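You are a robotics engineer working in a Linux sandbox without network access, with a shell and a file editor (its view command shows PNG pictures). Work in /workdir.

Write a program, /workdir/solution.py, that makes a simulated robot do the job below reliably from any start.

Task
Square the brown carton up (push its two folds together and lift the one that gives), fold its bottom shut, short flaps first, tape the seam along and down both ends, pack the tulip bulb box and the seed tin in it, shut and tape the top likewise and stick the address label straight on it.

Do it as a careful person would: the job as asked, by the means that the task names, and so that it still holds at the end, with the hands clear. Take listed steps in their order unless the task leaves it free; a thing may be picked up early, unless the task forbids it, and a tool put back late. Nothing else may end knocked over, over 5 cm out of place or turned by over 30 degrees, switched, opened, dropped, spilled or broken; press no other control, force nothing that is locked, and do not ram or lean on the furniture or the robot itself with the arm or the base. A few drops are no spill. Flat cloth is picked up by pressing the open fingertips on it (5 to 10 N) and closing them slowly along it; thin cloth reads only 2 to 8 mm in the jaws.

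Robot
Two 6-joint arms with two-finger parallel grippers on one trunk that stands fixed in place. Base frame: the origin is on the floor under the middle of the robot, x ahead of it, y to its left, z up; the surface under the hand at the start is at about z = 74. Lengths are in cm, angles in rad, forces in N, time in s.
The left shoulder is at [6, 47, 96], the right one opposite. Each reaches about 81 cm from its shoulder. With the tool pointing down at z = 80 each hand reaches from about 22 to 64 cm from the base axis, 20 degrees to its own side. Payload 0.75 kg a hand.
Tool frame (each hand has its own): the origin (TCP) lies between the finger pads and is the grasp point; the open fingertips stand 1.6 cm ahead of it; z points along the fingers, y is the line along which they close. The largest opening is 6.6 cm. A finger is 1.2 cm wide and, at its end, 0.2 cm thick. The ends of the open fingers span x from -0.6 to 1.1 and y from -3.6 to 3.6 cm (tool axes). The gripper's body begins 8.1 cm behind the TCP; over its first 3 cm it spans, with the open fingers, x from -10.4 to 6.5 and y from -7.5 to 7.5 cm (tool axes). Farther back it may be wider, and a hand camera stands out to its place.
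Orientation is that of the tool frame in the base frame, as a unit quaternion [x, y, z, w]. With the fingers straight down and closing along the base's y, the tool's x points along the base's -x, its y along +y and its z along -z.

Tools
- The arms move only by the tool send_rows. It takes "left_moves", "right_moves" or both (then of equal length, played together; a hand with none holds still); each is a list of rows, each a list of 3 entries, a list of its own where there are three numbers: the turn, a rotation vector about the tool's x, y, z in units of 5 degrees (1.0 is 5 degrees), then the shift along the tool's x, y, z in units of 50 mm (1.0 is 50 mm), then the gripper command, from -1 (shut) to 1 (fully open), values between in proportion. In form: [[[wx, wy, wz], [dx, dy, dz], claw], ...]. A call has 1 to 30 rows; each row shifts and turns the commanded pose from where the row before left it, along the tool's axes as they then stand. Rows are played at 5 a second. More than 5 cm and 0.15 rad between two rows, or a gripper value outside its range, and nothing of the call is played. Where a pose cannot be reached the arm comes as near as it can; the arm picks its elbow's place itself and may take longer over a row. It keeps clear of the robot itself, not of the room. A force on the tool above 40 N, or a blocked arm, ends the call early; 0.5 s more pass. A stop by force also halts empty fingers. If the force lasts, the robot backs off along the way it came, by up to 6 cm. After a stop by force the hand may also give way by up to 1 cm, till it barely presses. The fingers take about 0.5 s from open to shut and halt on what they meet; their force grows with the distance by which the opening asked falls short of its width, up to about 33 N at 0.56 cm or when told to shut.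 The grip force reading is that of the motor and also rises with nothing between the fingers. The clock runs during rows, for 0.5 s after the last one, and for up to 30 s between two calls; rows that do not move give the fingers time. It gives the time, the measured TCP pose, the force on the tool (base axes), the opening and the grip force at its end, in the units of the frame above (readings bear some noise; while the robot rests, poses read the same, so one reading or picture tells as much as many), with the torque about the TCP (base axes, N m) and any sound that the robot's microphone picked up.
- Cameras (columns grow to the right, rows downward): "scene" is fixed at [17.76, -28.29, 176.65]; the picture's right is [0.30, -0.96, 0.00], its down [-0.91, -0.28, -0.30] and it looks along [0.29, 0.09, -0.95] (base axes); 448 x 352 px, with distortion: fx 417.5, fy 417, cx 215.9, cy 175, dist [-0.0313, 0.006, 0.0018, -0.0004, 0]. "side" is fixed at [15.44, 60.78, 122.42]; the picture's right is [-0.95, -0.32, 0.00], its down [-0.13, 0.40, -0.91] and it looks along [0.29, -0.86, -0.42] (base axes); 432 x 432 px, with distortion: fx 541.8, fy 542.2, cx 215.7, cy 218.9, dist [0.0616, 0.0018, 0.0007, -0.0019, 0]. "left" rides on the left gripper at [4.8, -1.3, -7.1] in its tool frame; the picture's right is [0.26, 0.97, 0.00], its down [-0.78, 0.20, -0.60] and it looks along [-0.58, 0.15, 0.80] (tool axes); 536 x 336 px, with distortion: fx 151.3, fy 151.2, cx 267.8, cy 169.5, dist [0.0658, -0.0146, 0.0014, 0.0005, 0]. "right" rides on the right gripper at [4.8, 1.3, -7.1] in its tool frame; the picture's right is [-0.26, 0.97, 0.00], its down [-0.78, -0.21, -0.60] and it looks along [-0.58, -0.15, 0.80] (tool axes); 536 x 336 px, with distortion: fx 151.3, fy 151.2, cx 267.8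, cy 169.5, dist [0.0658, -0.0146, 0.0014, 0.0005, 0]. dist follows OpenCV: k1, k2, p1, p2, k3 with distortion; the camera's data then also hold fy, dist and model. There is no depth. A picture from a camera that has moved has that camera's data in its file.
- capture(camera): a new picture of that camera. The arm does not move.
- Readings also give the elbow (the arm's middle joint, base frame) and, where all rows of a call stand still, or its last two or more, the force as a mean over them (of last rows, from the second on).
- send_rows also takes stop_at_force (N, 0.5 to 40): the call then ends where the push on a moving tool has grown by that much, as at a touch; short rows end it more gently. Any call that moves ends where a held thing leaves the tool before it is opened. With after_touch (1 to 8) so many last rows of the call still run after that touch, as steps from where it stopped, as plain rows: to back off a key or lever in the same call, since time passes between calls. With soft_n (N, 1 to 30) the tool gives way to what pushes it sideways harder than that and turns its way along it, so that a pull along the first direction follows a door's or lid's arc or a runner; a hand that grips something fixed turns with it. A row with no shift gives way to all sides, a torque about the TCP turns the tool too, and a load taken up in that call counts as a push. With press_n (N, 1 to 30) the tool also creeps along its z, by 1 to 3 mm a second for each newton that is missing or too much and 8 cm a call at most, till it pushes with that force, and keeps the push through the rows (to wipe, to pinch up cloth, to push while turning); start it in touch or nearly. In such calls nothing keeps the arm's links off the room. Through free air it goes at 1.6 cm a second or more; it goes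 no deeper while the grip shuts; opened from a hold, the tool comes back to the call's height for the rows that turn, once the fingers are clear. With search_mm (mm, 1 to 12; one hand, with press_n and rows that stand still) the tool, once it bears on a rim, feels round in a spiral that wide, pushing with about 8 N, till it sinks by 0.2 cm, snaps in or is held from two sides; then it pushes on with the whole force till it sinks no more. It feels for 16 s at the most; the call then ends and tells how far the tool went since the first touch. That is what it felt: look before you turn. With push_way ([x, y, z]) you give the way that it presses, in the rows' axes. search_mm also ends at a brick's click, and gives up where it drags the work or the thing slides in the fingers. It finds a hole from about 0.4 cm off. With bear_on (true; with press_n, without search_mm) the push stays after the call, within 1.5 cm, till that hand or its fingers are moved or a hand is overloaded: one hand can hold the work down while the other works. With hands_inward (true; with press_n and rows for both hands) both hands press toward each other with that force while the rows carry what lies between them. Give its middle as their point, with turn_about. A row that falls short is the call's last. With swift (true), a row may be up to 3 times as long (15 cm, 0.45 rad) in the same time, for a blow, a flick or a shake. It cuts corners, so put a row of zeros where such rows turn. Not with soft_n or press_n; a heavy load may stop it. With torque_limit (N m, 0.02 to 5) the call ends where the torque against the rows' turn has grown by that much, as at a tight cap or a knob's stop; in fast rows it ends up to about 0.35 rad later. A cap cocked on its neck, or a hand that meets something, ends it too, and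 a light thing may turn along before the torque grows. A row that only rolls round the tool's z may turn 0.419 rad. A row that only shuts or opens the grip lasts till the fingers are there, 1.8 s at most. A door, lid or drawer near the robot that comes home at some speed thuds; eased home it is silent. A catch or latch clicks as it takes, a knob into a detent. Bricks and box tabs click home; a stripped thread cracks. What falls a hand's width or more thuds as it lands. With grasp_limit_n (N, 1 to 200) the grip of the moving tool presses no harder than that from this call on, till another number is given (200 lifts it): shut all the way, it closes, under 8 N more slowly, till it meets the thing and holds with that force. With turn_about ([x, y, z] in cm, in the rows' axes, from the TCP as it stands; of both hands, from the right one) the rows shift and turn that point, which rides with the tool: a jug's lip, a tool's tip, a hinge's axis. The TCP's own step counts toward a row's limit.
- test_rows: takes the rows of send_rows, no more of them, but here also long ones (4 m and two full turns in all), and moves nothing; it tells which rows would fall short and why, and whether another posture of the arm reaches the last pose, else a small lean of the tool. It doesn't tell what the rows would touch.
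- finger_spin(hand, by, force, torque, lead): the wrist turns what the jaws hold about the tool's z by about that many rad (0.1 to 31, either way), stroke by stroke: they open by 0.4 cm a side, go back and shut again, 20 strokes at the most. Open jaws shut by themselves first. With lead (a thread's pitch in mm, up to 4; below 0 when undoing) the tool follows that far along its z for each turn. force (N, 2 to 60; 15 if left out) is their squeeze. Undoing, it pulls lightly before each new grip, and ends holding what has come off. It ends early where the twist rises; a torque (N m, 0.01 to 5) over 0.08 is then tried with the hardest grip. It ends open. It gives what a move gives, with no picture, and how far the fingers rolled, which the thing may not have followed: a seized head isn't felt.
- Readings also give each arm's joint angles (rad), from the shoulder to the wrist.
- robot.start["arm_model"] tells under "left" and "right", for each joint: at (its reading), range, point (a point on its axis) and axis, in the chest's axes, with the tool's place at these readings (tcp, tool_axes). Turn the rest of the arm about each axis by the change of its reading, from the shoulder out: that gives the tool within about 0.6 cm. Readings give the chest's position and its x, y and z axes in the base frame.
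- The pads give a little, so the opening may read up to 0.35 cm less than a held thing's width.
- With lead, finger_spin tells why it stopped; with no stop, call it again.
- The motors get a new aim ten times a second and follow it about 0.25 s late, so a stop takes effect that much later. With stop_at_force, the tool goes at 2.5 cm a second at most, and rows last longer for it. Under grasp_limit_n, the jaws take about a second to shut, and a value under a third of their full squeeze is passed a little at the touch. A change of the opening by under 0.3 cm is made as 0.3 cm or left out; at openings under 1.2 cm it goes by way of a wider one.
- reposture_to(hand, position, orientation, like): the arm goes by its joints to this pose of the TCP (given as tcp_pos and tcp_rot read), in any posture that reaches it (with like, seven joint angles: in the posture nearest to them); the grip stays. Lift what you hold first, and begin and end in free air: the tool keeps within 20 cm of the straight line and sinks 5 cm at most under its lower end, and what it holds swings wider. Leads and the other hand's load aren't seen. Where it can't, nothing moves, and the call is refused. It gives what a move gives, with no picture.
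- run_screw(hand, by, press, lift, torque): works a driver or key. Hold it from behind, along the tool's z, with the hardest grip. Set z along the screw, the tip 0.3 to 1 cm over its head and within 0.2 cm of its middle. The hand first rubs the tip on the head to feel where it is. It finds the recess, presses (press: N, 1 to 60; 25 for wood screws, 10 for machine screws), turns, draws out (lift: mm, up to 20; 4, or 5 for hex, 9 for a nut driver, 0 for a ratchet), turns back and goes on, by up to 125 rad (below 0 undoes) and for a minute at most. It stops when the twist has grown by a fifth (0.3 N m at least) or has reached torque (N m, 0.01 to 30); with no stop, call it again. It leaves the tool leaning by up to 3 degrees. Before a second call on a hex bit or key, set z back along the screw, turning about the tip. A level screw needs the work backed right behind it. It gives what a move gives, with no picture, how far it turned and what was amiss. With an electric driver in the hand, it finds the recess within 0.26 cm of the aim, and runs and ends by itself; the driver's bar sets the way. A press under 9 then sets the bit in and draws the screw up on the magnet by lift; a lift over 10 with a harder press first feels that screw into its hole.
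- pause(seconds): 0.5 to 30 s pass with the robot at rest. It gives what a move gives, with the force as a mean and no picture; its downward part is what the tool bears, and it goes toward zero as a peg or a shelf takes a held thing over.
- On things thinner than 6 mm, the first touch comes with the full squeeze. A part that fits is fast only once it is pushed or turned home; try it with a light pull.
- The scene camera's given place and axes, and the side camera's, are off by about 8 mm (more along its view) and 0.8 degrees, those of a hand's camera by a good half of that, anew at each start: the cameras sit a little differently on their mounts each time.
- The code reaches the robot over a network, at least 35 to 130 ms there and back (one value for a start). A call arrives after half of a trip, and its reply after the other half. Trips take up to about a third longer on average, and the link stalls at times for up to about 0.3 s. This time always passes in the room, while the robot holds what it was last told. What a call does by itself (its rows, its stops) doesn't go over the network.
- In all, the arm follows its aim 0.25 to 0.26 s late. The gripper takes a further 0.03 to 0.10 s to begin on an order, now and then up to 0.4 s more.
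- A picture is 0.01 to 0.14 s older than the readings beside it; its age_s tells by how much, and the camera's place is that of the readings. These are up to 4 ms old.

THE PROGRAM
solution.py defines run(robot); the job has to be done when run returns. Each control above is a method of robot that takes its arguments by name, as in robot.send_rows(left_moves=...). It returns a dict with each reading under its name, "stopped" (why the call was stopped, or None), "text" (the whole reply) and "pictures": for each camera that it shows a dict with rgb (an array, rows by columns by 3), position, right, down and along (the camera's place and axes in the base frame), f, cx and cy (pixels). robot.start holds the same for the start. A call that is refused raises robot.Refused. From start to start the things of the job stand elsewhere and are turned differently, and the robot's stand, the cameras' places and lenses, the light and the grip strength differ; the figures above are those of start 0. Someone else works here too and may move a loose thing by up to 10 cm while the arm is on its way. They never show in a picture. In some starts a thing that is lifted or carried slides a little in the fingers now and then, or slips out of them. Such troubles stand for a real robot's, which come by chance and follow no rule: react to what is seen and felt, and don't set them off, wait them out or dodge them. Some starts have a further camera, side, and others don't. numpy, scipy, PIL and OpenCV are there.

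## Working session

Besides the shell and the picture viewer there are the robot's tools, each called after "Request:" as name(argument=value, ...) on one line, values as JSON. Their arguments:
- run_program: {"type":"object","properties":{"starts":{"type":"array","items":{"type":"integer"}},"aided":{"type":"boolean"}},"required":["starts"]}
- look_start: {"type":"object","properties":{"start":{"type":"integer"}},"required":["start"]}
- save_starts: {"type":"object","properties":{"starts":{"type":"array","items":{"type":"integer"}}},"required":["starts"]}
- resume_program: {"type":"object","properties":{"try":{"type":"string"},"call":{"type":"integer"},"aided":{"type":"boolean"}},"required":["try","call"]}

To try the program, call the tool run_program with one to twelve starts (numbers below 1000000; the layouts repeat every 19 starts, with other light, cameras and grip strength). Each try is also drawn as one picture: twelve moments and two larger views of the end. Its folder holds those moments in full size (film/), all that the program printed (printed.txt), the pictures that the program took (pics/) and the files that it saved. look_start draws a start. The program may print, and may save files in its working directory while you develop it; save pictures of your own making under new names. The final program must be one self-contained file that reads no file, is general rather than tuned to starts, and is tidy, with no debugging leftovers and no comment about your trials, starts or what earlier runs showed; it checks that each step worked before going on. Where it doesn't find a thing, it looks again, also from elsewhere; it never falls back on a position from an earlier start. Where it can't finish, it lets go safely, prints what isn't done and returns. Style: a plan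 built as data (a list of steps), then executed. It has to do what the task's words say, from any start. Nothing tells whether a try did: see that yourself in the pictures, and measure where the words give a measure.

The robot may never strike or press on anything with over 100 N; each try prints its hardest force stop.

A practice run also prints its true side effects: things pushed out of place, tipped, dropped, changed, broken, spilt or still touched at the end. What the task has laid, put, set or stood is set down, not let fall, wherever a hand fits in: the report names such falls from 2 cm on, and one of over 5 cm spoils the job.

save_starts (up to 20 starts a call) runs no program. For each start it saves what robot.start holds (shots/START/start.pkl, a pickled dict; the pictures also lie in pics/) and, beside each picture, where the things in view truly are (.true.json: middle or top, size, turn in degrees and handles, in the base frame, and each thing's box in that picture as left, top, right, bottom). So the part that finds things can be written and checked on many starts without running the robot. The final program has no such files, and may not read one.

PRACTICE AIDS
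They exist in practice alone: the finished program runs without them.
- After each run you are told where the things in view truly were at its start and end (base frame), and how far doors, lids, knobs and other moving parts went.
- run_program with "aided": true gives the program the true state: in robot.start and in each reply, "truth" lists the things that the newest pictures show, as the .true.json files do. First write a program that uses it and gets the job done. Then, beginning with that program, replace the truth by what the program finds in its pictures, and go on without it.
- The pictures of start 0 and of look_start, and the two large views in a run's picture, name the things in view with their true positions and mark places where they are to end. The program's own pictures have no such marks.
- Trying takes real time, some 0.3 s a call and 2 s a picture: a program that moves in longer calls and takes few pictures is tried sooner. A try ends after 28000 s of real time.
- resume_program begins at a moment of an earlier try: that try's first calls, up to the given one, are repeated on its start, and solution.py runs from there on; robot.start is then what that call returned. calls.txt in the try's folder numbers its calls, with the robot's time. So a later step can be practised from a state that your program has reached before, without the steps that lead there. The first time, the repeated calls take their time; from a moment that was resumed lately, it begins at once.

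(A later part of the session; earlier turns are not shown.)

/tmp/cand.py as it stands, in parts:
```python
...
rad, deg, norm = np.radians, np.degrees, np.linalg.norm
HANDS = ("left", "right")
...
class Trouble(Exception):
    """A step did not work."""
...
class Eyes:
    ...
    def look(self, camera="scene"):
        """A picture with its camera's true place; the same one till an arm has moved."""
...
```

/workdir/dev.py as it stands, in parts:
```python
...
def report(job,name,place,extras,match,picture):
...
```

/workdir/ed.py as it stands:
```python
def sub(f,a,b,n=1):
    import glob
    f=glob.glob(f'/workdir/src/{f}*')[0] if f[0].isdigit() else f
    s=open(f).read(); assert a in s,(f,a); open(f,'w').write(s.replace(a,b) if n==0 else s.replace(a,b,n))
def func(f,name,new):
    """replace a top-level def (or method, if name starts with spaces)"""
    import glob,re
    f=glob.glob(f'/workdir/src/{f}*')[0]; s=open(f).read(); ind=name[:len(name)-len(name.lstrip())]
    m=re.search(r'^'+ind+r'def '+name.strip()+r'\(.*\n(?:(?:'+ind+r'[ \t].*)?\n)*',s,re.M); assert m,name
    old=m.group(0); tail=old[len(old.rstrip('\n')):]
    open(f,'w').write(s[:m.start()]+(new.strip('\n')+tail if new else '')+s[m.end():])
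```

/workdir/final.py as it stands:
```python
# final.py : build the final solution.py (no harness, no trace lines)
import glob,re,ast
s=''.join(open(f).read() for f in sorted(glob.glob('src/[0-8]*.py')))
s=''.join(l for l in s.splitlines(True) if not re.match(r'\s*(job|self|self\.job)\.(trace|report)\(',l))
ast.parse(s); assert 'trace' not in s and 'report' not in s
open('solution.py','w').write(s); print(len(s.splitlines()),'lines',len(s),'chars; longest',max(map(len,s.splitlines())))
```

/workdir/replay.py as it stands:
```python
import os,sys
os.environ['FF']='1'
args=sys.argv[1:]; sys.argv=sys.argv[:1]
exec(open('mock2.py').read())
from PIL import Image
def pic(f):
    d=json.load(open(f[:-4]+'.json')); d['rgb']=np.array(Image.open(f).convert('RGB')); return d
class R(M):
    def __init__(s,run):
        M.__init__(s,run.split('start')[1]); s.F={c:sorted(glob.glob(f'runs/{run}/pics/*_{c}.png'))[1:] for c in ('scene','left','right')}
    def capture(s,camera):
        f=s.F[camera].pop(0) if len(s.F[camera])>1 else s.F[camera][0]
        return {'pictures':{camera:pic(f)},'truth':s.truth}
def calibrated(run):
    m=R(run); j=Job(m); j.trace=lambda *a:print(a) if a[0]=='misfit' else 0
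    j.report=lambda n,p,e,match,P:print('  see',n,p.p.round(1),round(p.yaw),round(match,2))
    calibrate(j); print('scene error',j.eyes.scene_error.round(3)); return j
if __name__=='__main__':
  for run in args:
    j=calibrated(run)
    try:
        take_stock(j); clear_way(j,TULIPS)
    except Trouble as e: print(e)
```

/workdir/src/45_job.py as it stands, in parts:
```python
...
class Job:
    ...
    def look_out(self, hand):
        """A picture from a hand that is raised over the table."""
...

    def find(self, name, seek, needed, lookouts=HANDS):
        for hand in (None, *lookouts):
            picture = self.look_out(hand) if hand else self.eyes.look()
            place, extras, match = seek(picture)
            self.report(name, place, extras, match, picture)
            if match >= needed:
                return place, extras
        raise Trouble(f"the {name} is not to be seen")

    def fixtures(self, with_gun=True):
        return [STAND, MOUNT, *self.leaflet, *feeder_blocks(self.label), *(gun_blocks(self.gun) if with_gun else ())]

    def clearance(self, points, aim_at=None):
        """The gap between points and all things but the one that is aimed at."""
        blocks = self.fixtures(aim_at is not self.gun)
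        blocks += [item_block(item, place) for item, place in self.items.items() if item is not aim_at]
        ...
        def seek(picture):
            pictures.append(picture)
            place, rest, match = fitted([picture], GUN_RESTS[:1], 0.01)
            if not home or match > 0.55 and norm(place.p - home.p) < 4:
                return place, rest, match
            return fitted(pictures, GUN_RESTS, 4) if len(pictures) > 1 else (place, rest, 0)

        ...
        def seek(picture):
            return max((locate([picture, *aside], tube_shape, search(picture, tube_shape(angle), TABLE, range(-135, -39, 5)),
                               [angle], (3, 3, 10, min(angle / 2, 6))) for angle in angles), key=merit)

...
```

```bash
cd /workdir && cat src/85_steps.py && cat src/40_things.py
```

```text
# ---------------------------------------------------------------- the steps and their checks

def calibrate(job):
    job.rig.park()
    views = job.eyes.survey("left") + job.eyes.survey("right")
    expect(len(views) > 5, "the hand cameras did not make out the table")
    misfit = job.eyes.calibrate(views)
    job.trace("misfit", misfit)
    for hand in HANDS:
        expect(sum(view[0] == hand and m < 60 for view, m in zip(views, misfit)) > 3, f"the {hand} views disagree")


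def take_stock(job):
    job.find_label()
    job.find_table()
    job.find_gun()
    job.find_lying_carton()
    for item in (TULIPS, TIN):
        job.find_item(item)
    job.places = {"gun": job.gun, "flat": lying_place(job),
                  "bottom": standing_place(job, ON_FLAPS, standing_needs(ON_FLAPS), 67.5, 12),
                  "packing": standing_place(job, ON_BOTTOM, standing_needs(ON_BOTTOM)[:1], 59, 24),
                  "top": standing_place(job, ON_BOTTOM, standing_needs(ON_BOTTOM), 66.5, 12)}
    job.trace("places")


def clear_way(job, item):
    room = working_room(job)
    if item_strain(job, item, job.find_item(item), room) > 0.1:
        goal = waiting_place(job, item, room)
        move_item(job, item, goal)
        place = job.find_item(item)
        expect(norm(place.p - goal.p) < 2.5 or item_strain(job, item, place, room) < 1, f"the {item.name} is still in the way")


def place_carton(job):
    def off():
        return max(norm(job.flat.at(s) - goal.at(s)) for s in (0, FLAT))

    def good():
        return off() < 1.5 or off() < 4 and lying_strain(job, job.flat) < lying_strain(job, goal) + 1 + 2 * job.attempt

    goal = job.places["flat"]
    job.find_lying_carton()
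    if not good():
        slide_carton(job, goal)
        job.find_lying_carton()
        expect(good(), "the flat carton did not come along")


def open_carton(job):
    job.find_lying_carton()
    if job.angle < 12:
        place_carton(job)
        crack_carton(job, 24 + 3 * min(job.attempt, 3), (0.32, 0.38, 0.26, 0.45)[job.attempt % 4])
        job.find_lying_carton()
    expect(job.angle >= 12, "the fold did not give")


def square_carton(job):
    job.find_lying_carton()
    overbend_carton(job, best_shift(job, job.flat, lying_needs()[-1], pinch_needs(85))[1])
    job.find_lying_carton()
    expect(84 - 4 * job.attempt < job.angle < 105, "the carton is not square")


def raise_carton(job):
    if not job.box or job.seek_box(job.eyes.look(), job.box, OPEN)[-1] < 0.6:
        job.find_lying_carton()
        stand_carton(job, job.places["bottom"], *pinch_ways(job)[job.attempt])
    job.find_box(job.box, OPEN)


def bring_carton(job, stage, within=2):
    """Shift the carton till it stands at its place for a stage, or nearly."""
    goal = job.places[stage]
    for attempt in range(5):
        job.find_box(job.box, job.flaps)
        (along, aside, _), turned = job.box.local(goal.p), abs(goal.yaw - job.box.yaw)
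        if max(np.hypot(along, aside), turned / 3) < within + max(attempt - 2, 0):
            return
        expect(attempt < 4, "the carton did not come along")
        cramped = job.clearance(hand_points(squeezing((job.box, 0, 2))["left"]), job.box) < -0.3
        upright = job.flaps not in (AJAR, SHUT)  # the near flap
        if upright and (stage == "bottom" or cramped):
            tow_carton(job, goal)
        elif upright and max(abs(along), turned / 3) < min(abs(aside), 3):
            tow_carton(job, job.box.moved(t=aside))
        else:
            shift_carton(job, goal)


def fold_short_flaps(job, stage):
    job.flaps = OPEN
    bring_carton(job, stage, 3)
    yaw = job.box.yaw
    crease_short_flaps(job)
    job.rig.park()
    job.find_box(job.box, CREASED)
    expect(abs(job.box.yaw - yaw) < 20, "the carton gave way")


def fold_first_long_flap(job, stage):
    bring_carton(job, stage, 3.5)
    if job.flaps == AJAR:
        catch_far_flap(job)
    else:
        pin_short_flaps(job)
        job.trace("box")
        fold_far_flap(job)
    job.trace("box")


def fold_second_long_flap(job):
    holding, job.holding, job.flaps = job.holding, None, AJAR
    if not holding:
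        job.rig.park("right")
        box, _, match = job.seek_box(job.eyes.look(), job.box, HALF_SHUT)
        job.trace("az", job.box.local(box.p), box.yaw - job.box.yaw, match)
        job.box = box if match > 0.6 else job.box
    if holding != across_seam:
        fold_near_flap(job, 0 if holding else 6)
        job.trace("box")
        hand_over_flaps(job)
        job.rig.park("right")
    job.find_box(job.box, SHUT, lookouts=())
    job.holding = across_seam


def fetch_gun(job):
    job.find_box(job.box, SHUT, lookouts=())
    job.find_gun()
    free_gun(job)
    take_gun(job)


def tape_seam(job):
    rig, strip = job.rig, Strip(job)
    strip.start()
    strip.run_along()
    strip.finish()
    rig.move(left=[shifted(rig.left.target, by) for by in (3 * Z, job.box.way(-10, 8, 14))], push={"left": 0 * Z})
    job.holding = None
    rig.park("left")


def put_gun_back(job):
    if not job.held:
        job.find_box(job.box, SHUT)
        job.find_gun()
        free_gun(job)
    if not job.held and not job.gun_at_home:
        job.rig.left.grip = 1
        job.rig.fly(left=shifted(across_seam(job.box), 3 * Z))
        take_gun(job)
        job.rig.park("left")
    if job.held:
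        return_gun(job)
        job.find_gun()
    expect(job.gun_at_home, "the tape gun is out of place")
    job.find_box(job.box, SHUT)


def turn_carton(job):
    if job.flaps == SHUT:
        bring_carton(job, "bottom", 3.5 if job.attempt == 0 else 1)
        turn_over(job)
    job.find_box(job.box, OPEN)


def pack_item(job, item):
    def contents():
        return job.cover("card", job.box.moved(z=-3), LONG - 0.5, WIDE - 0.5)[1]

    def inside():
        job.find_box(job.box, OPEN)
        return (contents() > job.filled + item.length * item.width / 2.2
                or box_block(job.box).distance(job.find_item(item).p, level=True) < 0)

    if not inside():
        room = job.box.world(sheet(both_ways(LONG), both_ways(WIDE), -5))
        if item_strain(job, item, job.items[item], room) > 3:
            move_item(job, item, waiting_place(job, item, room))
            job.find_item(item)
        pack(job, item)
        expect(inside(), f"the {item.name} is not in the carton")
    job.filled = contents()


def clear_feeder(job):
    job.find_label()
    job.places["labelling"] = labelling_place(job)
    job.trace("az", job.box.local(job.places["labelling"].p), job.places["labelling"].yaw - job.box.yaw)
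    bring_carton(job, "labelling", 1.8)


def fetch_label(job):
    job.find_label()
    grips = label_grips(job)
    grip = min(grips, key=lambda grip: label_strain(job, job.box, *grip))
    job.trace("az", grip[:2], label_strain(job, job.box, *grip), grip[3], job.rig.left.posture(to_label(job.label, *grip[:2]) + to_carton(job.box, grip[0]))[0])
    take_label(job, *grip[:2])
    ahead = Place(tip_of(job.rig.left.pose), job.box.yaw).moved(4, 0, -2)
    expect(job.cover("metal", ahead, 3, 4)[0] > 8, "the label is not in the fingers")


def label_carton(job):
    stick_label(job)
    job.find_box(job.box, SHUT)
    label, _ = job.find("label", lambda picture: locate([picture], label_shape, job.box.moved(t=LABEL_SIDE)), 0.5)
    expect(abs(label.yaw - job.box.yaw) < 10, "the label is not straight")


# back: how many steps to repeat before a new try; vital: whether the later steps depend on this one
Step = namedtuple("Step", "what action details tries back vital", defaults=((), 1, 0, True))

PLAN = [
    Step("calibrate the arms", calibrate, tries=2),
    Step("find the things", take_stock, tries=2),
    Step("stand the tulip bulb box out of the way", clear_way, (TULIPS,), 4),
    Step("stand the seed tin out of the way", clear_way, (TIN,), 4),
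    Step("slide the flat carton to where there is room", place_carton, tries=7),
    Step("push the folds together and lift one", open_carton, tries=12),
    Step("square the carton up", square_carton, tries=4),
    Step("stand the carton bottom up", raise_carton, tries=3),
    Step("fold the bottom's short flaps", fold_short_flaps, ("bottom",), 4),
    Step("fold the bottom's far long flap", fold_first_long_flap, ("bottom",), 4),
    Step("fold the bottom's near long flap", fold_second_long_flap, tries=3, back=1),
    Step("take the tape gun", fetch_gun, tries=8),
    Step("tape the bottom", tape_seam, tries=4, back=2),
    Step("put the tape gun back", put_gun_back, tries=8),
    Step("turn the carton over", turn_carton, tries=3),
    Step("pack the tulip bulb box", pack_item, (TULIPS,), 5),
    Step("pack the seed tin", pack_item, (TIN,), 5),
    Step("slide the carton to where both arms reach it", bring_carton, ("top",), 2),
    Step("fold the top's short flaps", fold_short_flaps, ("top",), 3),
    Step("fold the top's far long flap", fold_first_long_flap, ("top",), 4),
    Step("fold the top's near long flap", fold_second_long_flap, tries=3, back=1),
    Step("take the tape gun again", fetch_gun, tries=8),
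    Step("tape the top", tape_seam, tries=4, back=2),
    Step("put the tape gun back again", put_gun_back, tries=4, vital=False),
    Step("make room at the label feeder", clear_feeder, tries=2),
    Step("peel the label off the feeder", fetch_label, tries=3),
    Step("stick the label on", label_carton),
]


def back_off(rig, arm):
    """Take the load off the fingers, whether they squeeze or spread, and draw them back."""
    if arm.grip < grip_for(arm.width - 0.15):
        rig.jaws(**{arm.hand: 1})
    elif grip_for(arm.width) < arm.grip < 1:
        rig.jaws(**{arm.hand: grip_for(arm.width / 2)})
    back = shifted(arm.target, 2 * Z - 5 * arm.target.R[:, 2])
    if not arm.parked and arm.leeway(arm.goal, [arm.target, back]) > 0:
        rig.move(**{arm.hand: back}, step=1.5)


def let_go(job, hands):
    """Stop pushing, lay the gun down and take the hands clear; tell whether that worked."""
    rig = job.rig
    for _ in range(3):
        try:
            if job.held and 1.5 < rig.right.width < 4.5:
                return_gun(job)
            job.held = None
            rig.right.bear()
            rig.play({hand: [rig.arms[hand].q] * 3 for hand in hands}, push=dict.fromkeys(hands, 0 * Z))
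            for hand in hands:
                back_off(rig, rig.arms[hand])
            rig.park(*hands)
            return True
        except (Trouble, rig.robot.Refused) as trouble:
            print(f"Trouble with letting go: {trouble}")
    return False


def carry_out(job, plan, done=0):
    """Work through the plan; give the steps that are not done."""
    failures, skipped = [0] * len(plan), []
    while done < len(plan):
        step, job.attempt = plan[done], failures[done]
        job.trace("step", done)
        try:
            step.action(job, *step.details)
            done += 1
        except (Trouble, ValueError, job.rig.robot.Refused) as trouble:
            print(f"Trouble with '{step.what}': {trouble}")
            failures[done] += 1
            spent = failures[done] == step.tries
            if not let_go(job, HANDS[bool(job.holding):]) or spent and step.vital:
                let_go(job, HANDS)
                break
            skipped += [step] * spent
            done += 1 if spent else -step.back
    return skipped + plan[done:]


def run(robot):
    undone = carry_out(Job(robot), PLAN)
    if undone:
        print("Not done:", "; ".join(step.what for step in undone))
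    else:
        print("The carton is packed, taped and labelled.")


# ---------------------------------------------------------------- the things' measures and shapes

CARD, FLAP = 0.35, 7.5
LONG, WIDE, HIGH = 10.68, 7.68, 5.15  # from the carton's middle to its walls' and long flaps' creases
FLAT = 2 * (LONG + WIDE)  # from fold to fold of the flat carton
ON_FLAPS, ON_BOTTOM = TABLE + 2 * HIGH + FLAP - 0.05, TABLE + 2 * HIGH + 0.1  # heights of the upper creases
ROLLER, ROLLER_RADIUS = vec(23.45, -3.27, 0), 1.25  # in the gun's frame, from the handle's middle
NOSE, GUN_LEVEL = 24.0, TABLE + 2.9
GUN_WEIGHT, GUN_CENTRE = 4.0, vec(13, 1.2, 0)
ROLL, ROLL_RADIUS = vec(12.4, 2.5, 0), 5.5
GUN_BODY = np.vstack([drum(*ROLL[:2], (-2.9, 2.7), ROLL_RADIUS), cuboid((-6, 0, 6), (-1.2, 1.2), (-1.7, 1.7)),
                      cuboid((22, 24.7), (-4.5, -2), (-2.9, 0, 2.7))])
PAD_GRIP = 1.07  # torque (N cm) that the pads hold for each newton of squeeze
PINCH = 0.6  # how far ahead of the TCP a handle pivots
LABEL, LABEL_LEVEL = (11.4, 7.6), TABLE + 7.5

# An item's stowage: how far right of the carton's middle it goes, and the turn, tilt and lean of the hand there.
Item = namedtuple("Item", "name length width height oblong weight stowage")
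TULIPS = Item("tulip bulb box", 13.0, 5.2, 7.0, True, 1.5, (-0.3, 90, 5, 0))
TIN = Item("seed tin", 5.5, 5.5, 7.5, False, 1.0, (-5.7, 141, 1, 16))


def both_ways(half):
    return -half, half


def tube_shape(angle):
    """The lying carton, from its left fold, with its side walls raised by angle."""
    s, z = 2 * WIDE * cos(angle), 2 * WIDE * abs(sin(angle))
    ends, width = vec(0.22, 2 * LONG - 0.22), both_ways(HIGH + FLAP + 0.1)
    return [("card", np.vstack([cuboid(ends, width, (0, CARD)), cuboid(ends + s, width, z + 1.5 * CARD)]))]


def box_shape(level, shear=0, near=0, far=0, left=0, right=0, *sway):
    """The standing carton, from the middle of its upper creases, with its flaps bent in by these angles."""
    def walls(z):
        return cuboid(both_ways(LONG + CARD / 2), both_ways(WIDE + CARD / 2), z)

    def flap(out, half, reach, z, angle):
        crease = np.outer(both_ways(half), np.cross(Z, out)) + (reach + CARD / 2) * out + z * Z
        return np.vstack([crease, crease + FLAP * (cos(angle) * Z - sin(angle) * out)])

    parts = [walls((-2 * HIGH, 0))]
    if level == ON_FLAPS:
        parts.append(np.vstack([walls(-2 * HIGH), walls(TABLE - level) + (*sway, 0)]))
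    if near < 80:
        parts += [flap(-Y, LONG - 0.2, WIDE, 0, near), flap(Y, LONG - 0.2, WIDE, 0, far)]
    if left < 30:
        parts += [flap(-X, WIDE - 0.3, LONG, -0.4, left), flap(X, WIDE - 0.3, LONG, -0.4, right)]
    parts = [("card", part) for part in parts] + [("lit card", walls(CARD / 2))] * int(near >= 80)
    return [(shade, part + np.outer(part[:, 1] * sin(shear), X)) for shade, part in parts]


def item_shape(item):
    if item.oblong:
        return [("pale", cuboid(both_ways(item.length / 2), both_ways(item.width / 2), (0, item.height)))]
    return [("metal", drum(0, 0, item.height, item.width / 2))]


def label_shape():
    return [("paper", cuboid(both_ways(LABEL[0] / 2), both_ways(LABEL[1] / 2), 0))]


def feeder_shape():
    """The label, and the feeder's top on three sides of it."""
    rims = ((6.2, 8.5), (-6, 6)), ((-3, 8), (4.3, 6)), ((-3, 8), (-6, -4.3))
    return label_shape() + [("grey", cuboid(s, t, 0)) for s, t in rims]


def gun_rest(roll, dip):
    """How the gun rests over a point of the table, rolled about its handle and with its nose dipping."""
    R = turn(Y, dip) @ turn(X, roll)
    return Pose(-(GUN_BODY @ R.T)[:, 2].min() * Z, R)


def gun_shape(pose=Pose(0 * Z, np.eye(3))):
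    """The gun's handle and roll, and what else shows from above: the hub, the side plate or, on edge, the tape."""
    plate = vec((5, -1.4, -2.8), (24.1, -3.9, -2.8), (24.2, -3, -2.8), (16, 4.3, -2.8), (5, 4.3, -2.8))
    tape = np.vstack([cuboid(s, t, (-2.4, 2.4)) for s, t in ((14, -2), (24.3, -2.2), (24.5, -3.5))])
    side = round(pose.R[2, 2])
    parts = [("red", cuboid((-6, 5.5 + side / 2), (-1.2, 1.2), (-1.7, 1.7))),
             ("card", drum(*ROLL[:2], (-2.4, 2.4), ROLL_RADIUS)),
             {1: ("red", drum(*ROLL[:2], 2.5, 3.8)), 0: ("card", tape), -1: ("pale", plate)}[side]]
    return [(shade, corners @ pose.R.T + pose.p) for shade, corners in parts]


class Block:
    """A level box that stands for a thing in the way."""

    def __init__(self, place, s, t, z):
        low, high = vec(s, t, z).T
        self.place, self.half = place.moved(*(low + high) / 2), (high - low) / 2

    def distance(self, points, level=False):
        return (np.abs(self.place.local(points)) - self.half)[..., :2 if level else 3].max(-1)


def item_block(item, place):
    return Block(place, both_ways(item.length / 2), both_ways(item.width / 2), (0, item.height))


def box_block(box, flaps=0):
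    return Block(box, both_ways(LONG + CARD / 2), both_ways(WIDE + CARD / 2), (TABLE - box.p[2], CARD + flaps))


def feeder_blocks(label):
    return [Block(label, (-3.3, 8.6), (-6.2, 6.2), (-9, 0)), Block(label, (-5.7, 0), (-3.8, 3.8), (-3, 0))]


def gun_blocks(gun):
    return [Block(gun, s, t, (-4, 2.9)) for s, t in (((-6, 6), (-1.2, 1.2)), ((5, 18), (-3, 8)), ((18, 24.7), (-4.5, 3)))]


ORIGIN = Place((0, 0, 0), 0)
STAND = Block(ORIGIN, (-40, STAND_FRONT), (-90, 90), (0, STAND_TOP))
MOUNT = Block(Place(SHOULDER["right"], 0), (-12, 12), (-12, 12), (-22, 0))
```

```bash
cd /workdir && cat > p_.py <<'EOF'
from ed import *
func('45', '    find', '''    def find(self, name, seek, needed, lookouts=HANDS):
        """Look from above, then from the hands, till one view shows a thing clearly or two faint ones agree."""
        faint = []
        for hand in (None, *lookouts):
            picture = self.look_out(hand) if hand else self.eyes.look()
            place, extras, match = seek(picture)
            self.report(name, place, extras, match, picture)
            if match >= needed:
                return place, extras
            if match >= 0.75 * needed:
                if faint and norm(place.p - faint[-1][0].p) < 2:
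                    return faint[-1]
                faint.append((place, extras))
        raise Trouble(f"the {name} is not to be seen")
''')
sub('85', '''fold_first_long_flap, ("bottom",), 4)''', '''fold_first_long_flap, ("bottom",), 6)''')
sub('85', '''fold_first_long_flap, ("top",), 4)''', '''fold_first_long_flap, ("top",), 6)''')
EOF
python3 p_.py && sed -n 46,66p src/45_job.py && python3 mk.py e.py && (timeout 280 python3 replay.py 167_start401 2>&1 | tail -12 | cut -c1-200; timeout 280 python3 replay.py 167_start1018 2>&1 | tail -12 | cut -c1-200)
```

```text
        self.rig.park(hand)
        return picture

    def find(self, name, seek, needed, lookouts=HANDS):
        """Look from above, then from the hands, till one view shows a thing clearly or two faint ones agree."""
        faint = []
        for hand in (None, *lookouts):
            picture = self.look_out(hand) if hand else self.eyes.look()
            place, extras, match = seek(picture)
            self.report(name, place, extras, match, picture)
            if match >= needed:
                return place, extras
            if match >= 0.75 * needed:
                if faint and norm(place.p - faint[-1][0].p) < 2:
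                    return faint[-1]
                faint.append((place, extras))
        raise Trouble(f"the {name} is not to be seen")

    def fixtures(self, with_gun=True):
        return [STAND, MOUNT, *self.leaflet, *feeder_blocks(self.label), *(gun_blocks(self.gun) if with_gun else ())]

('misfit', array([ 1.74,  1.03,  5.2 ,  0.73,  2.61,  1.02,  1.41,  5.46, 11.11,  1.42,  1.44,  1.73,  5.71,  3.35,  0.94,  1.21]))
scene error [ 0.18  0.01  0.51 -0.01 -0.    0.  ]
  see label [47.6  0.5 81.5] -8 0.89
  see tape gun [ 30.9 -54.6  74. ] -1 0.81
  see lying carton [37.1 -9.7 74. ] -80 0.98
  see tulip bulb box [35.8 -0.5 74. ] 171 0.82
  see seed tin [40.8 13.2 74. ] 0 1.0
  see tulip bulb box [35.8 -0.5 74. ] 171 0.82
  see tulip bulb box [35.5 -1.6 74. ] 162 0.48
the tulip bulb box has been moved
('misfit', array([0.38, 0.98, 0.97, 0.28, 0.91, 0.12, 0.32, 1.44, 2.24, 3.11, 2.61, 4.15, 2.9 , 5.55, 3.2 , 2.49]))
scene error [ 0.82  0.19  0.15  0.   -0.    0.  ]
  see label [49.4 -3.7 81.5] 0 0.96
  see tape gun [ 30.7 -68.3  74. ] 9 0.78
  see lying carton [ 35.4 -16.5  74. ] -90 0.99
  see tulip bulb box [38.9 -8.2 74. ] 83 0.82
  see seed tin [ 28.8 -10.1  74. ] 0 1.0
  see tulip bulb box [38.9 -8.3 74. ] 83 0.82
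  see tulip bulb box [39.  -7.2 74. ] 83 1.0
  see tulip bulb box [38.9 -8.3 74. ] 83 0.82
the tulip bulb box is still in the way
```

```bash
cd /workdir && cat src/70_pack.py && cat ma.sh ms.sh
```

```text
# ---------------------------------------------------------------- turning over

def at_ends(axis, angle, off=0, steeper=0, lead=-10):
    """Both hands at the end walls, on the axis that the carton has been turned about by angle; the left one is ahead by lead."""
    return {hand: tip(axis.at(side * (LONG + CARD / 2 + off)),
                      turn(axis.way(1), roll) @ aim(axis.yaw + 90 + 90 * side, pitch * cos(roll), 180))
            for hand, side, pitch, roll in (("left", -1, 15 + steeper, angle + lead), ("right", 1, 20 + steeper / 2, angle))}


def turn_over(job):
    """Squeeze the end walls between the open fingertips, level with the centre of mass, and roll both hands."""
    rig, goal = job.rig, job.places["packing"]
    start, end = job.box.moved(z=-HIGH - 1.3), goal.moved(z=-HIGH + 1.3)
    high = [Place((*place.p[:2], 98), place.yaw) for place in (start, end)]
    turning = [(high[0].toward(high[1], angle / 180), angle, 0, 0) for angle in range(0, 181, 20)]
    stages = [(start.moved(z=14), 0, 4, 0), (start, 0, 2, 0), (start, 0, 0, 0), *turning,
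              *[(end.moved(z=z), 180, off, steeper)
                for z, off, steeper in ((6, 0, 0), (1.5, 0, 0), (0, 0, 0), (0, 2, 10), (18, 5, 10))]]

    def hands(way):
        return {hand: [at_ends(axis, way * angle, *more, 15 * way)[hand] for axis, angle, *more in stages] for hand in HANDS}

    def merit(paths):
        job.trace("az", [rig.arms[hand].posture(paths[hand])[0] for hand in HANDS], job.clearance(hand_points(paths["left"]), job.box), job.clearance(hand_points(paths["right"]), job.box))
        return min(*[rig.arms[hand].posture(paths[hand])[0] for hand in HANDS],
                   0.07 * job.clearance(hand_points(paths["left"]), job.box))

    def go(first, last, squeeze=17, lift=0.5, **options):
        axis = stages[first][0]
        rig.move(**{hand: paths[hand][first:last] for hand in HANDS}, **options,
                 push={"left": axis.way(squeeze, 0, lift), "right": axis.way(-squeeze, 0, lift)})
        expect(norm(tip_of(rig.left.pose) - tip_of(rig.right.pose)) > 2 * LONG - 2, "the carton slid out of the hands")

    paths = max(map(hands, (1, -1)), key=merit)
    rig.left.grip = rig.right.grip = 1
    rig.fly(**paths)
    go(1, 2, 0, 0)
    rig.settle(*HANDS)
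    go(2, 3, 0, 0, step=0.6)
    rig.press(rows=4, left=start.way(17), right=start.way(-17))
    go(3, 4, step=2)
    job.trace("box")
    go(4, 7)
    go(7, 10)
    go(10, -4, step=2)
    job.trace("box")
    job.box, job.flaps = goal, OPEN
    overlap = STAND_FRONT + 0.8 - hand_points([rig.left.sent])[:, 0].min()  # the squeeze is commanded toward the stand
    paths["left"][-4:] = [shifted(pose, np.clip(overlap, 0, 1.5) * X) for pose in paths["left"][-4:]]
    job.trace("az", overlap)
    go(-4, -3, step=0.6)
    go(-3, -2, lift=0, step=0.4, hold=1)
    rig.press(rows=3, left=0 * Z, right=0 * Z)
    go(-2, None, 0, 0, step=2)
    rig.park()


def tow_carton(job, goal):
    """Take the carton along by its near flap; till its bottom is taped, a squeeze would fold it up."""
    rig, start = job.rig, job.box
    up = 4.5 if start.p[2] == ON_FLAPS else 2.8  # hanging free, it springs square
    stages = (0, 10), (0, 2), (0, up), (0.5, up), (1, up), (1, 1.9), (1, 10)
    path = best_way(rig.right, ([start.toward(goal, share).tool(0, -WIDE, z, 90, pitch, roll) for share, z in stages]
                                for pitch, roll in product((88, 75), (-90, 90))))
    rig.right.grip = 0.4
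    rig.fly(right=path)
    rig.settle("right")
    rig.move(right=path[1], step=1.5)
    rig.jaws(rows=6, limit=200, right=-1)
    rig.move(right=path[2:-1], step=1, swing=0.05, hold=1)
    job.trace("box")
    rig.jaws(right=0)
    rig.move(right=path[-1])
    rig.park()
    job.box = goal


def squeezing(*stages):
    """The ways of both hands through places of the carton, each with a height and a gap to the end walls."""
    return {hand: [at_ends(place.moved(z=1.3 - HIGH + up), 180, off, 18 * (place.p[2] < ON_FLAPS))[hand]
                   for place, up, off in stages]
            for hand in HANDS}


def shifting_ways(start, goal):
    return squeezing((start, 12, 3), (start, 0, 0), (goal, 0, 0), (goal, 12, 3))


def shift_carton(job, goal):
    """Squeeze the end walls and take the carton to a place, just clear of the table."""
    rig, start = job.rig, job.box
    weight = 1 + sum(item.weight for item, place in job.items.items() if place.p[2] > TABLE)
    rig.left.grip = rig.right.grip = 1
    rig.fly(**shifting_ways(start, goal))
    rig.move(**squeezing((start, 0, 2)))
    rig.settle(*HANDS, within=0.25)
    rig.move(step=0.8, **squeezing((start, 0, 0)))
    rig.press(rows=3, left=start.way(13), right=start.way(-13))
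    for share, up in ((0, 1), (0.5, 1), (1, 1), (1, -0.1)):
        place = start.toward(goal, share)
        rig.move(step=1.2 if up > 0 else 0.4, hold=1, **squeezing((place, up, 0)),
                 push={"left": place.way(13, 0, up * weight / 2), "right": place.way(-13, 0, up * weight / 2)})
    job.trace("box")
    rig.press(left=0 * Z, right=0 * Z)
    rig.move(**squeezing((goal, 0, 3), (goal, 12, 4)))
    rig.park()
    job.box = goal


# ---------------------------------------------------------------- carrying the tulip box and the tin

def best_way(arm, ways, onward=False, clear=lambda way: 9):
    """The first path that is clear and well off the joint limits, or else the best; onward: from where the arm is."""
    rated = []
    for way in ways:
        leeway = arm.leeway(arm.goal, [arm.target, *way]) if onward else arm.posture(way)[0]
        rated.append((min(leeway, 0.12 * (clear(way) - 1)), way))
        if rated[-1][0] > 0.12:
            break
    return max(rated, key=lambda r: r[0])[1]


def over_item(item, place, up=0, tilt=0, lean=0):
    """The TCP pose at the top of an item that tilts toward the shoulder; the fingers also lean along the item."""
    R = turn(np.cross(heading(azimuth(place.p - SHOULDER["left"])), Z), tilt)
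    return Pose(place.at(z=up) + (item.height - 0.02 * lean) * R[:, 2], R @ aim(place.yaw, 90 - lean))


def grasps(item, place):
    """The item's place, turned to each way in which the fingers can take it."""
    outward = azimuth(place.p - SHOULDER["left"])
    if item.oblong:
        return sorted((place, place.moved(yaw=180)), key=lambda turned: abs(wrap(turned.yaw - outward)))
    return [Place(place.p, outward + by) for by in (0, 45, -45, 90, -90, 135, -135)]


def carry(job, item, ways):
    """Take an item by its top along the best of ways(place): over it, at it, ..., just over its goal, at its goal."""
    rig, place = job.rig, job.items[item]
    path = best_way(rig.left, ways(place),
                    clear=lambda way: job.clearance(hand_points(way[:2] + way[-1:] * (not job.box)), item))
    job.trace("az", job.clearance(hand_points(path[:2]), item))
    rig.left.grip = 1
    rig.fly(left=path)
    rig.move(left=shifted(path[1], 4 * Z))
    rig.settle("left")
    off = job.confirm_item(item)
    rig.move(left=[shifted(path[1], off + up * Z) for up in (3.5, 0)], step=1)
    rig.jaws(rows=6, limit=15, left=-1)
    job.trace("item", item)
    if abs(rig.left.width - item.width) > 0.8:
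        raise Trouble(f"the fingers missed the {item.name}")
    rig.move(left=path[2:-3], step=2.5, push={"left": item.weight * Z})
    rig.settle("left", within=0.25)
    rig.move(left=path[-3], step=1.5)
    for by in ((0, 0), (0.7, 0), (0.3, 0.8), (0.3, -0.8), (-0.7, 0)):  # a little aside where it comes to bear too high
        above, down = (shifted(pose, job.places["packing"].way(*by)) for pose in path[-2:])
        rig.move(left=above, step=1.5)
        rig.settle("left", within=0.25)
        rig.move(left=down, step=0.7, hold=1)
        job.trace("item", item)
        if rig.left.pose.p[2] < down.p[2] + 1:
            break
    rig.left.push, rig.left.trim = 0 * Z, np.zeros(6)
    rig.jaws(left=grip_for(item.width + 0.9))
    rig.move(left=path[:-5:-1][1:], step=2)
    rig.park()


def move_item(job, item, goal):
    """Stand an item elsewhere on the table."""
    def ways(place):
        for lean, start, turned in product((0, 12, 22, 32, 42), grasps(item, place), (0, 180)):
            if lean == 0 or abs(wrap(start.yaw - azimuth(place.p - SHOULDER["left"]))) < 90:
                end = Place(goal.p, start.yaw + wrap(goal.yaw - start.yaw, 180) * item.oblong + turned)
                yield [over_item(item, at, up, lean=lean) for at, up in (
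                    (start, 8), (start, -0.2), (start, 9.5), (start.toward(end, 0.5), 10),
                    (end, 9.5), (end, 6), (end, 1.5), (end, -0.2))]

    carry(job, item, ways)
    job.items[item] = goal


def pack(job, item):
    """Stand an item in the carton, with the hand turned so that its rail passes between the flaps."""
    box, floor = job.box, -2 * HIGH + 1.5 * CARD
    spot, turned, tilt, lean = item.stowage

    def ways(place):
        for start, yaw in product(grasps(item, place), (turned, -turned)):
            t = 8.6 * sin(lean) * sin(yaw)
            inside = [over_item(item, box.moved(s, t, floor, yaw), *stage, lean) for s, *stage in (
                (-3.5, 19.5, 12 + lean / 2), (min(spot - 0.7, -2), 9, 7), (spot, 3.2, tilt), (spot, 0, tilt))]
            yield [over_item(item, start, *stage, lean) for stage in ((8, 0), (-0.2, 0), (8, 2), (19.5, 12))] + inside

    carry(job, item, ways)
    job.items[item] = box.moved(spot, 0, floor, turned)
#!/bin/bash
export OMP_NUM_THREADS=1 OPENBLAS_NUM_THREADS=1
python3 mock2.py 0 1 2 3 4 5 6 7 8 9 > /tmp/m1.txt 2>&1 &
python3 mock2.py 10 11 12 13 14 15 16 17 18 > /tmp/m2.txt 2>&1; wait; cat /tmp/m1.txt /tmp/m2.txt | sed "s/'//g; s/leaflet \[.*\]))\]//; s/calls //; s/rows //"
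#!/bin/bash
export OMP_NUM_THREADS=1 OPENBLAS_NUM_THREADS=1
a=("$@"); n=$(( ${#a[@]} / 2 ))
python3 mock2.py "${a[@]:0:$n}" > /tmp/m1.txt 2>&1 &
python3 mock2.py "${a[@]:$n}" > /tmp/m2.txt 2>&1; wait; cat /tmp/m1.txt /tmp/m2.txt | sed "s/'//g; s/leaflet \[.*\]))\]//; s/calls //; s/rows //; s/ [0-9]* [0-9]* [0-9]*s {} GAVE//"
```

```bash
cd /workdir && time ./ms.sh 2 11 5 14 2>&1 | cut -c1-200; python3 final.py && python3 unused.py; awk 'length>132' solution.py | wc -l; wc -l solution.py; cp solution.py /tmp/solution_168.py; rm -rf /tmp/src_168; cp -r src /tmp/src_168
```

```text
2 461 3308 20s {25.take_label l stand: 0.4}
11 463 3302 19s {2.carry l feeder: 0.1, 7.stand_carton r mount: 0.5}
5 462 3311 19s {7.stand_carton r stand: 0.5}
14 446 3239 19s {7.stand_carton r mount: 0.4}
2678 lines 125469 chars; longest 132
unused defs ['run', '__init__', '__init__', '__init__', '__init__', '__init__', '__init__', '__init__', '__init__', '__init__']
attrs set()
unused in search {'points'}
unused in label_strain {'pitch'}
undefined in let_go {'trouble'}
undefined in carry_out {'trouble'}
0
2678 solution.py
real	0m39.857s
user	1m17.182s
sys	0m0.384s
```

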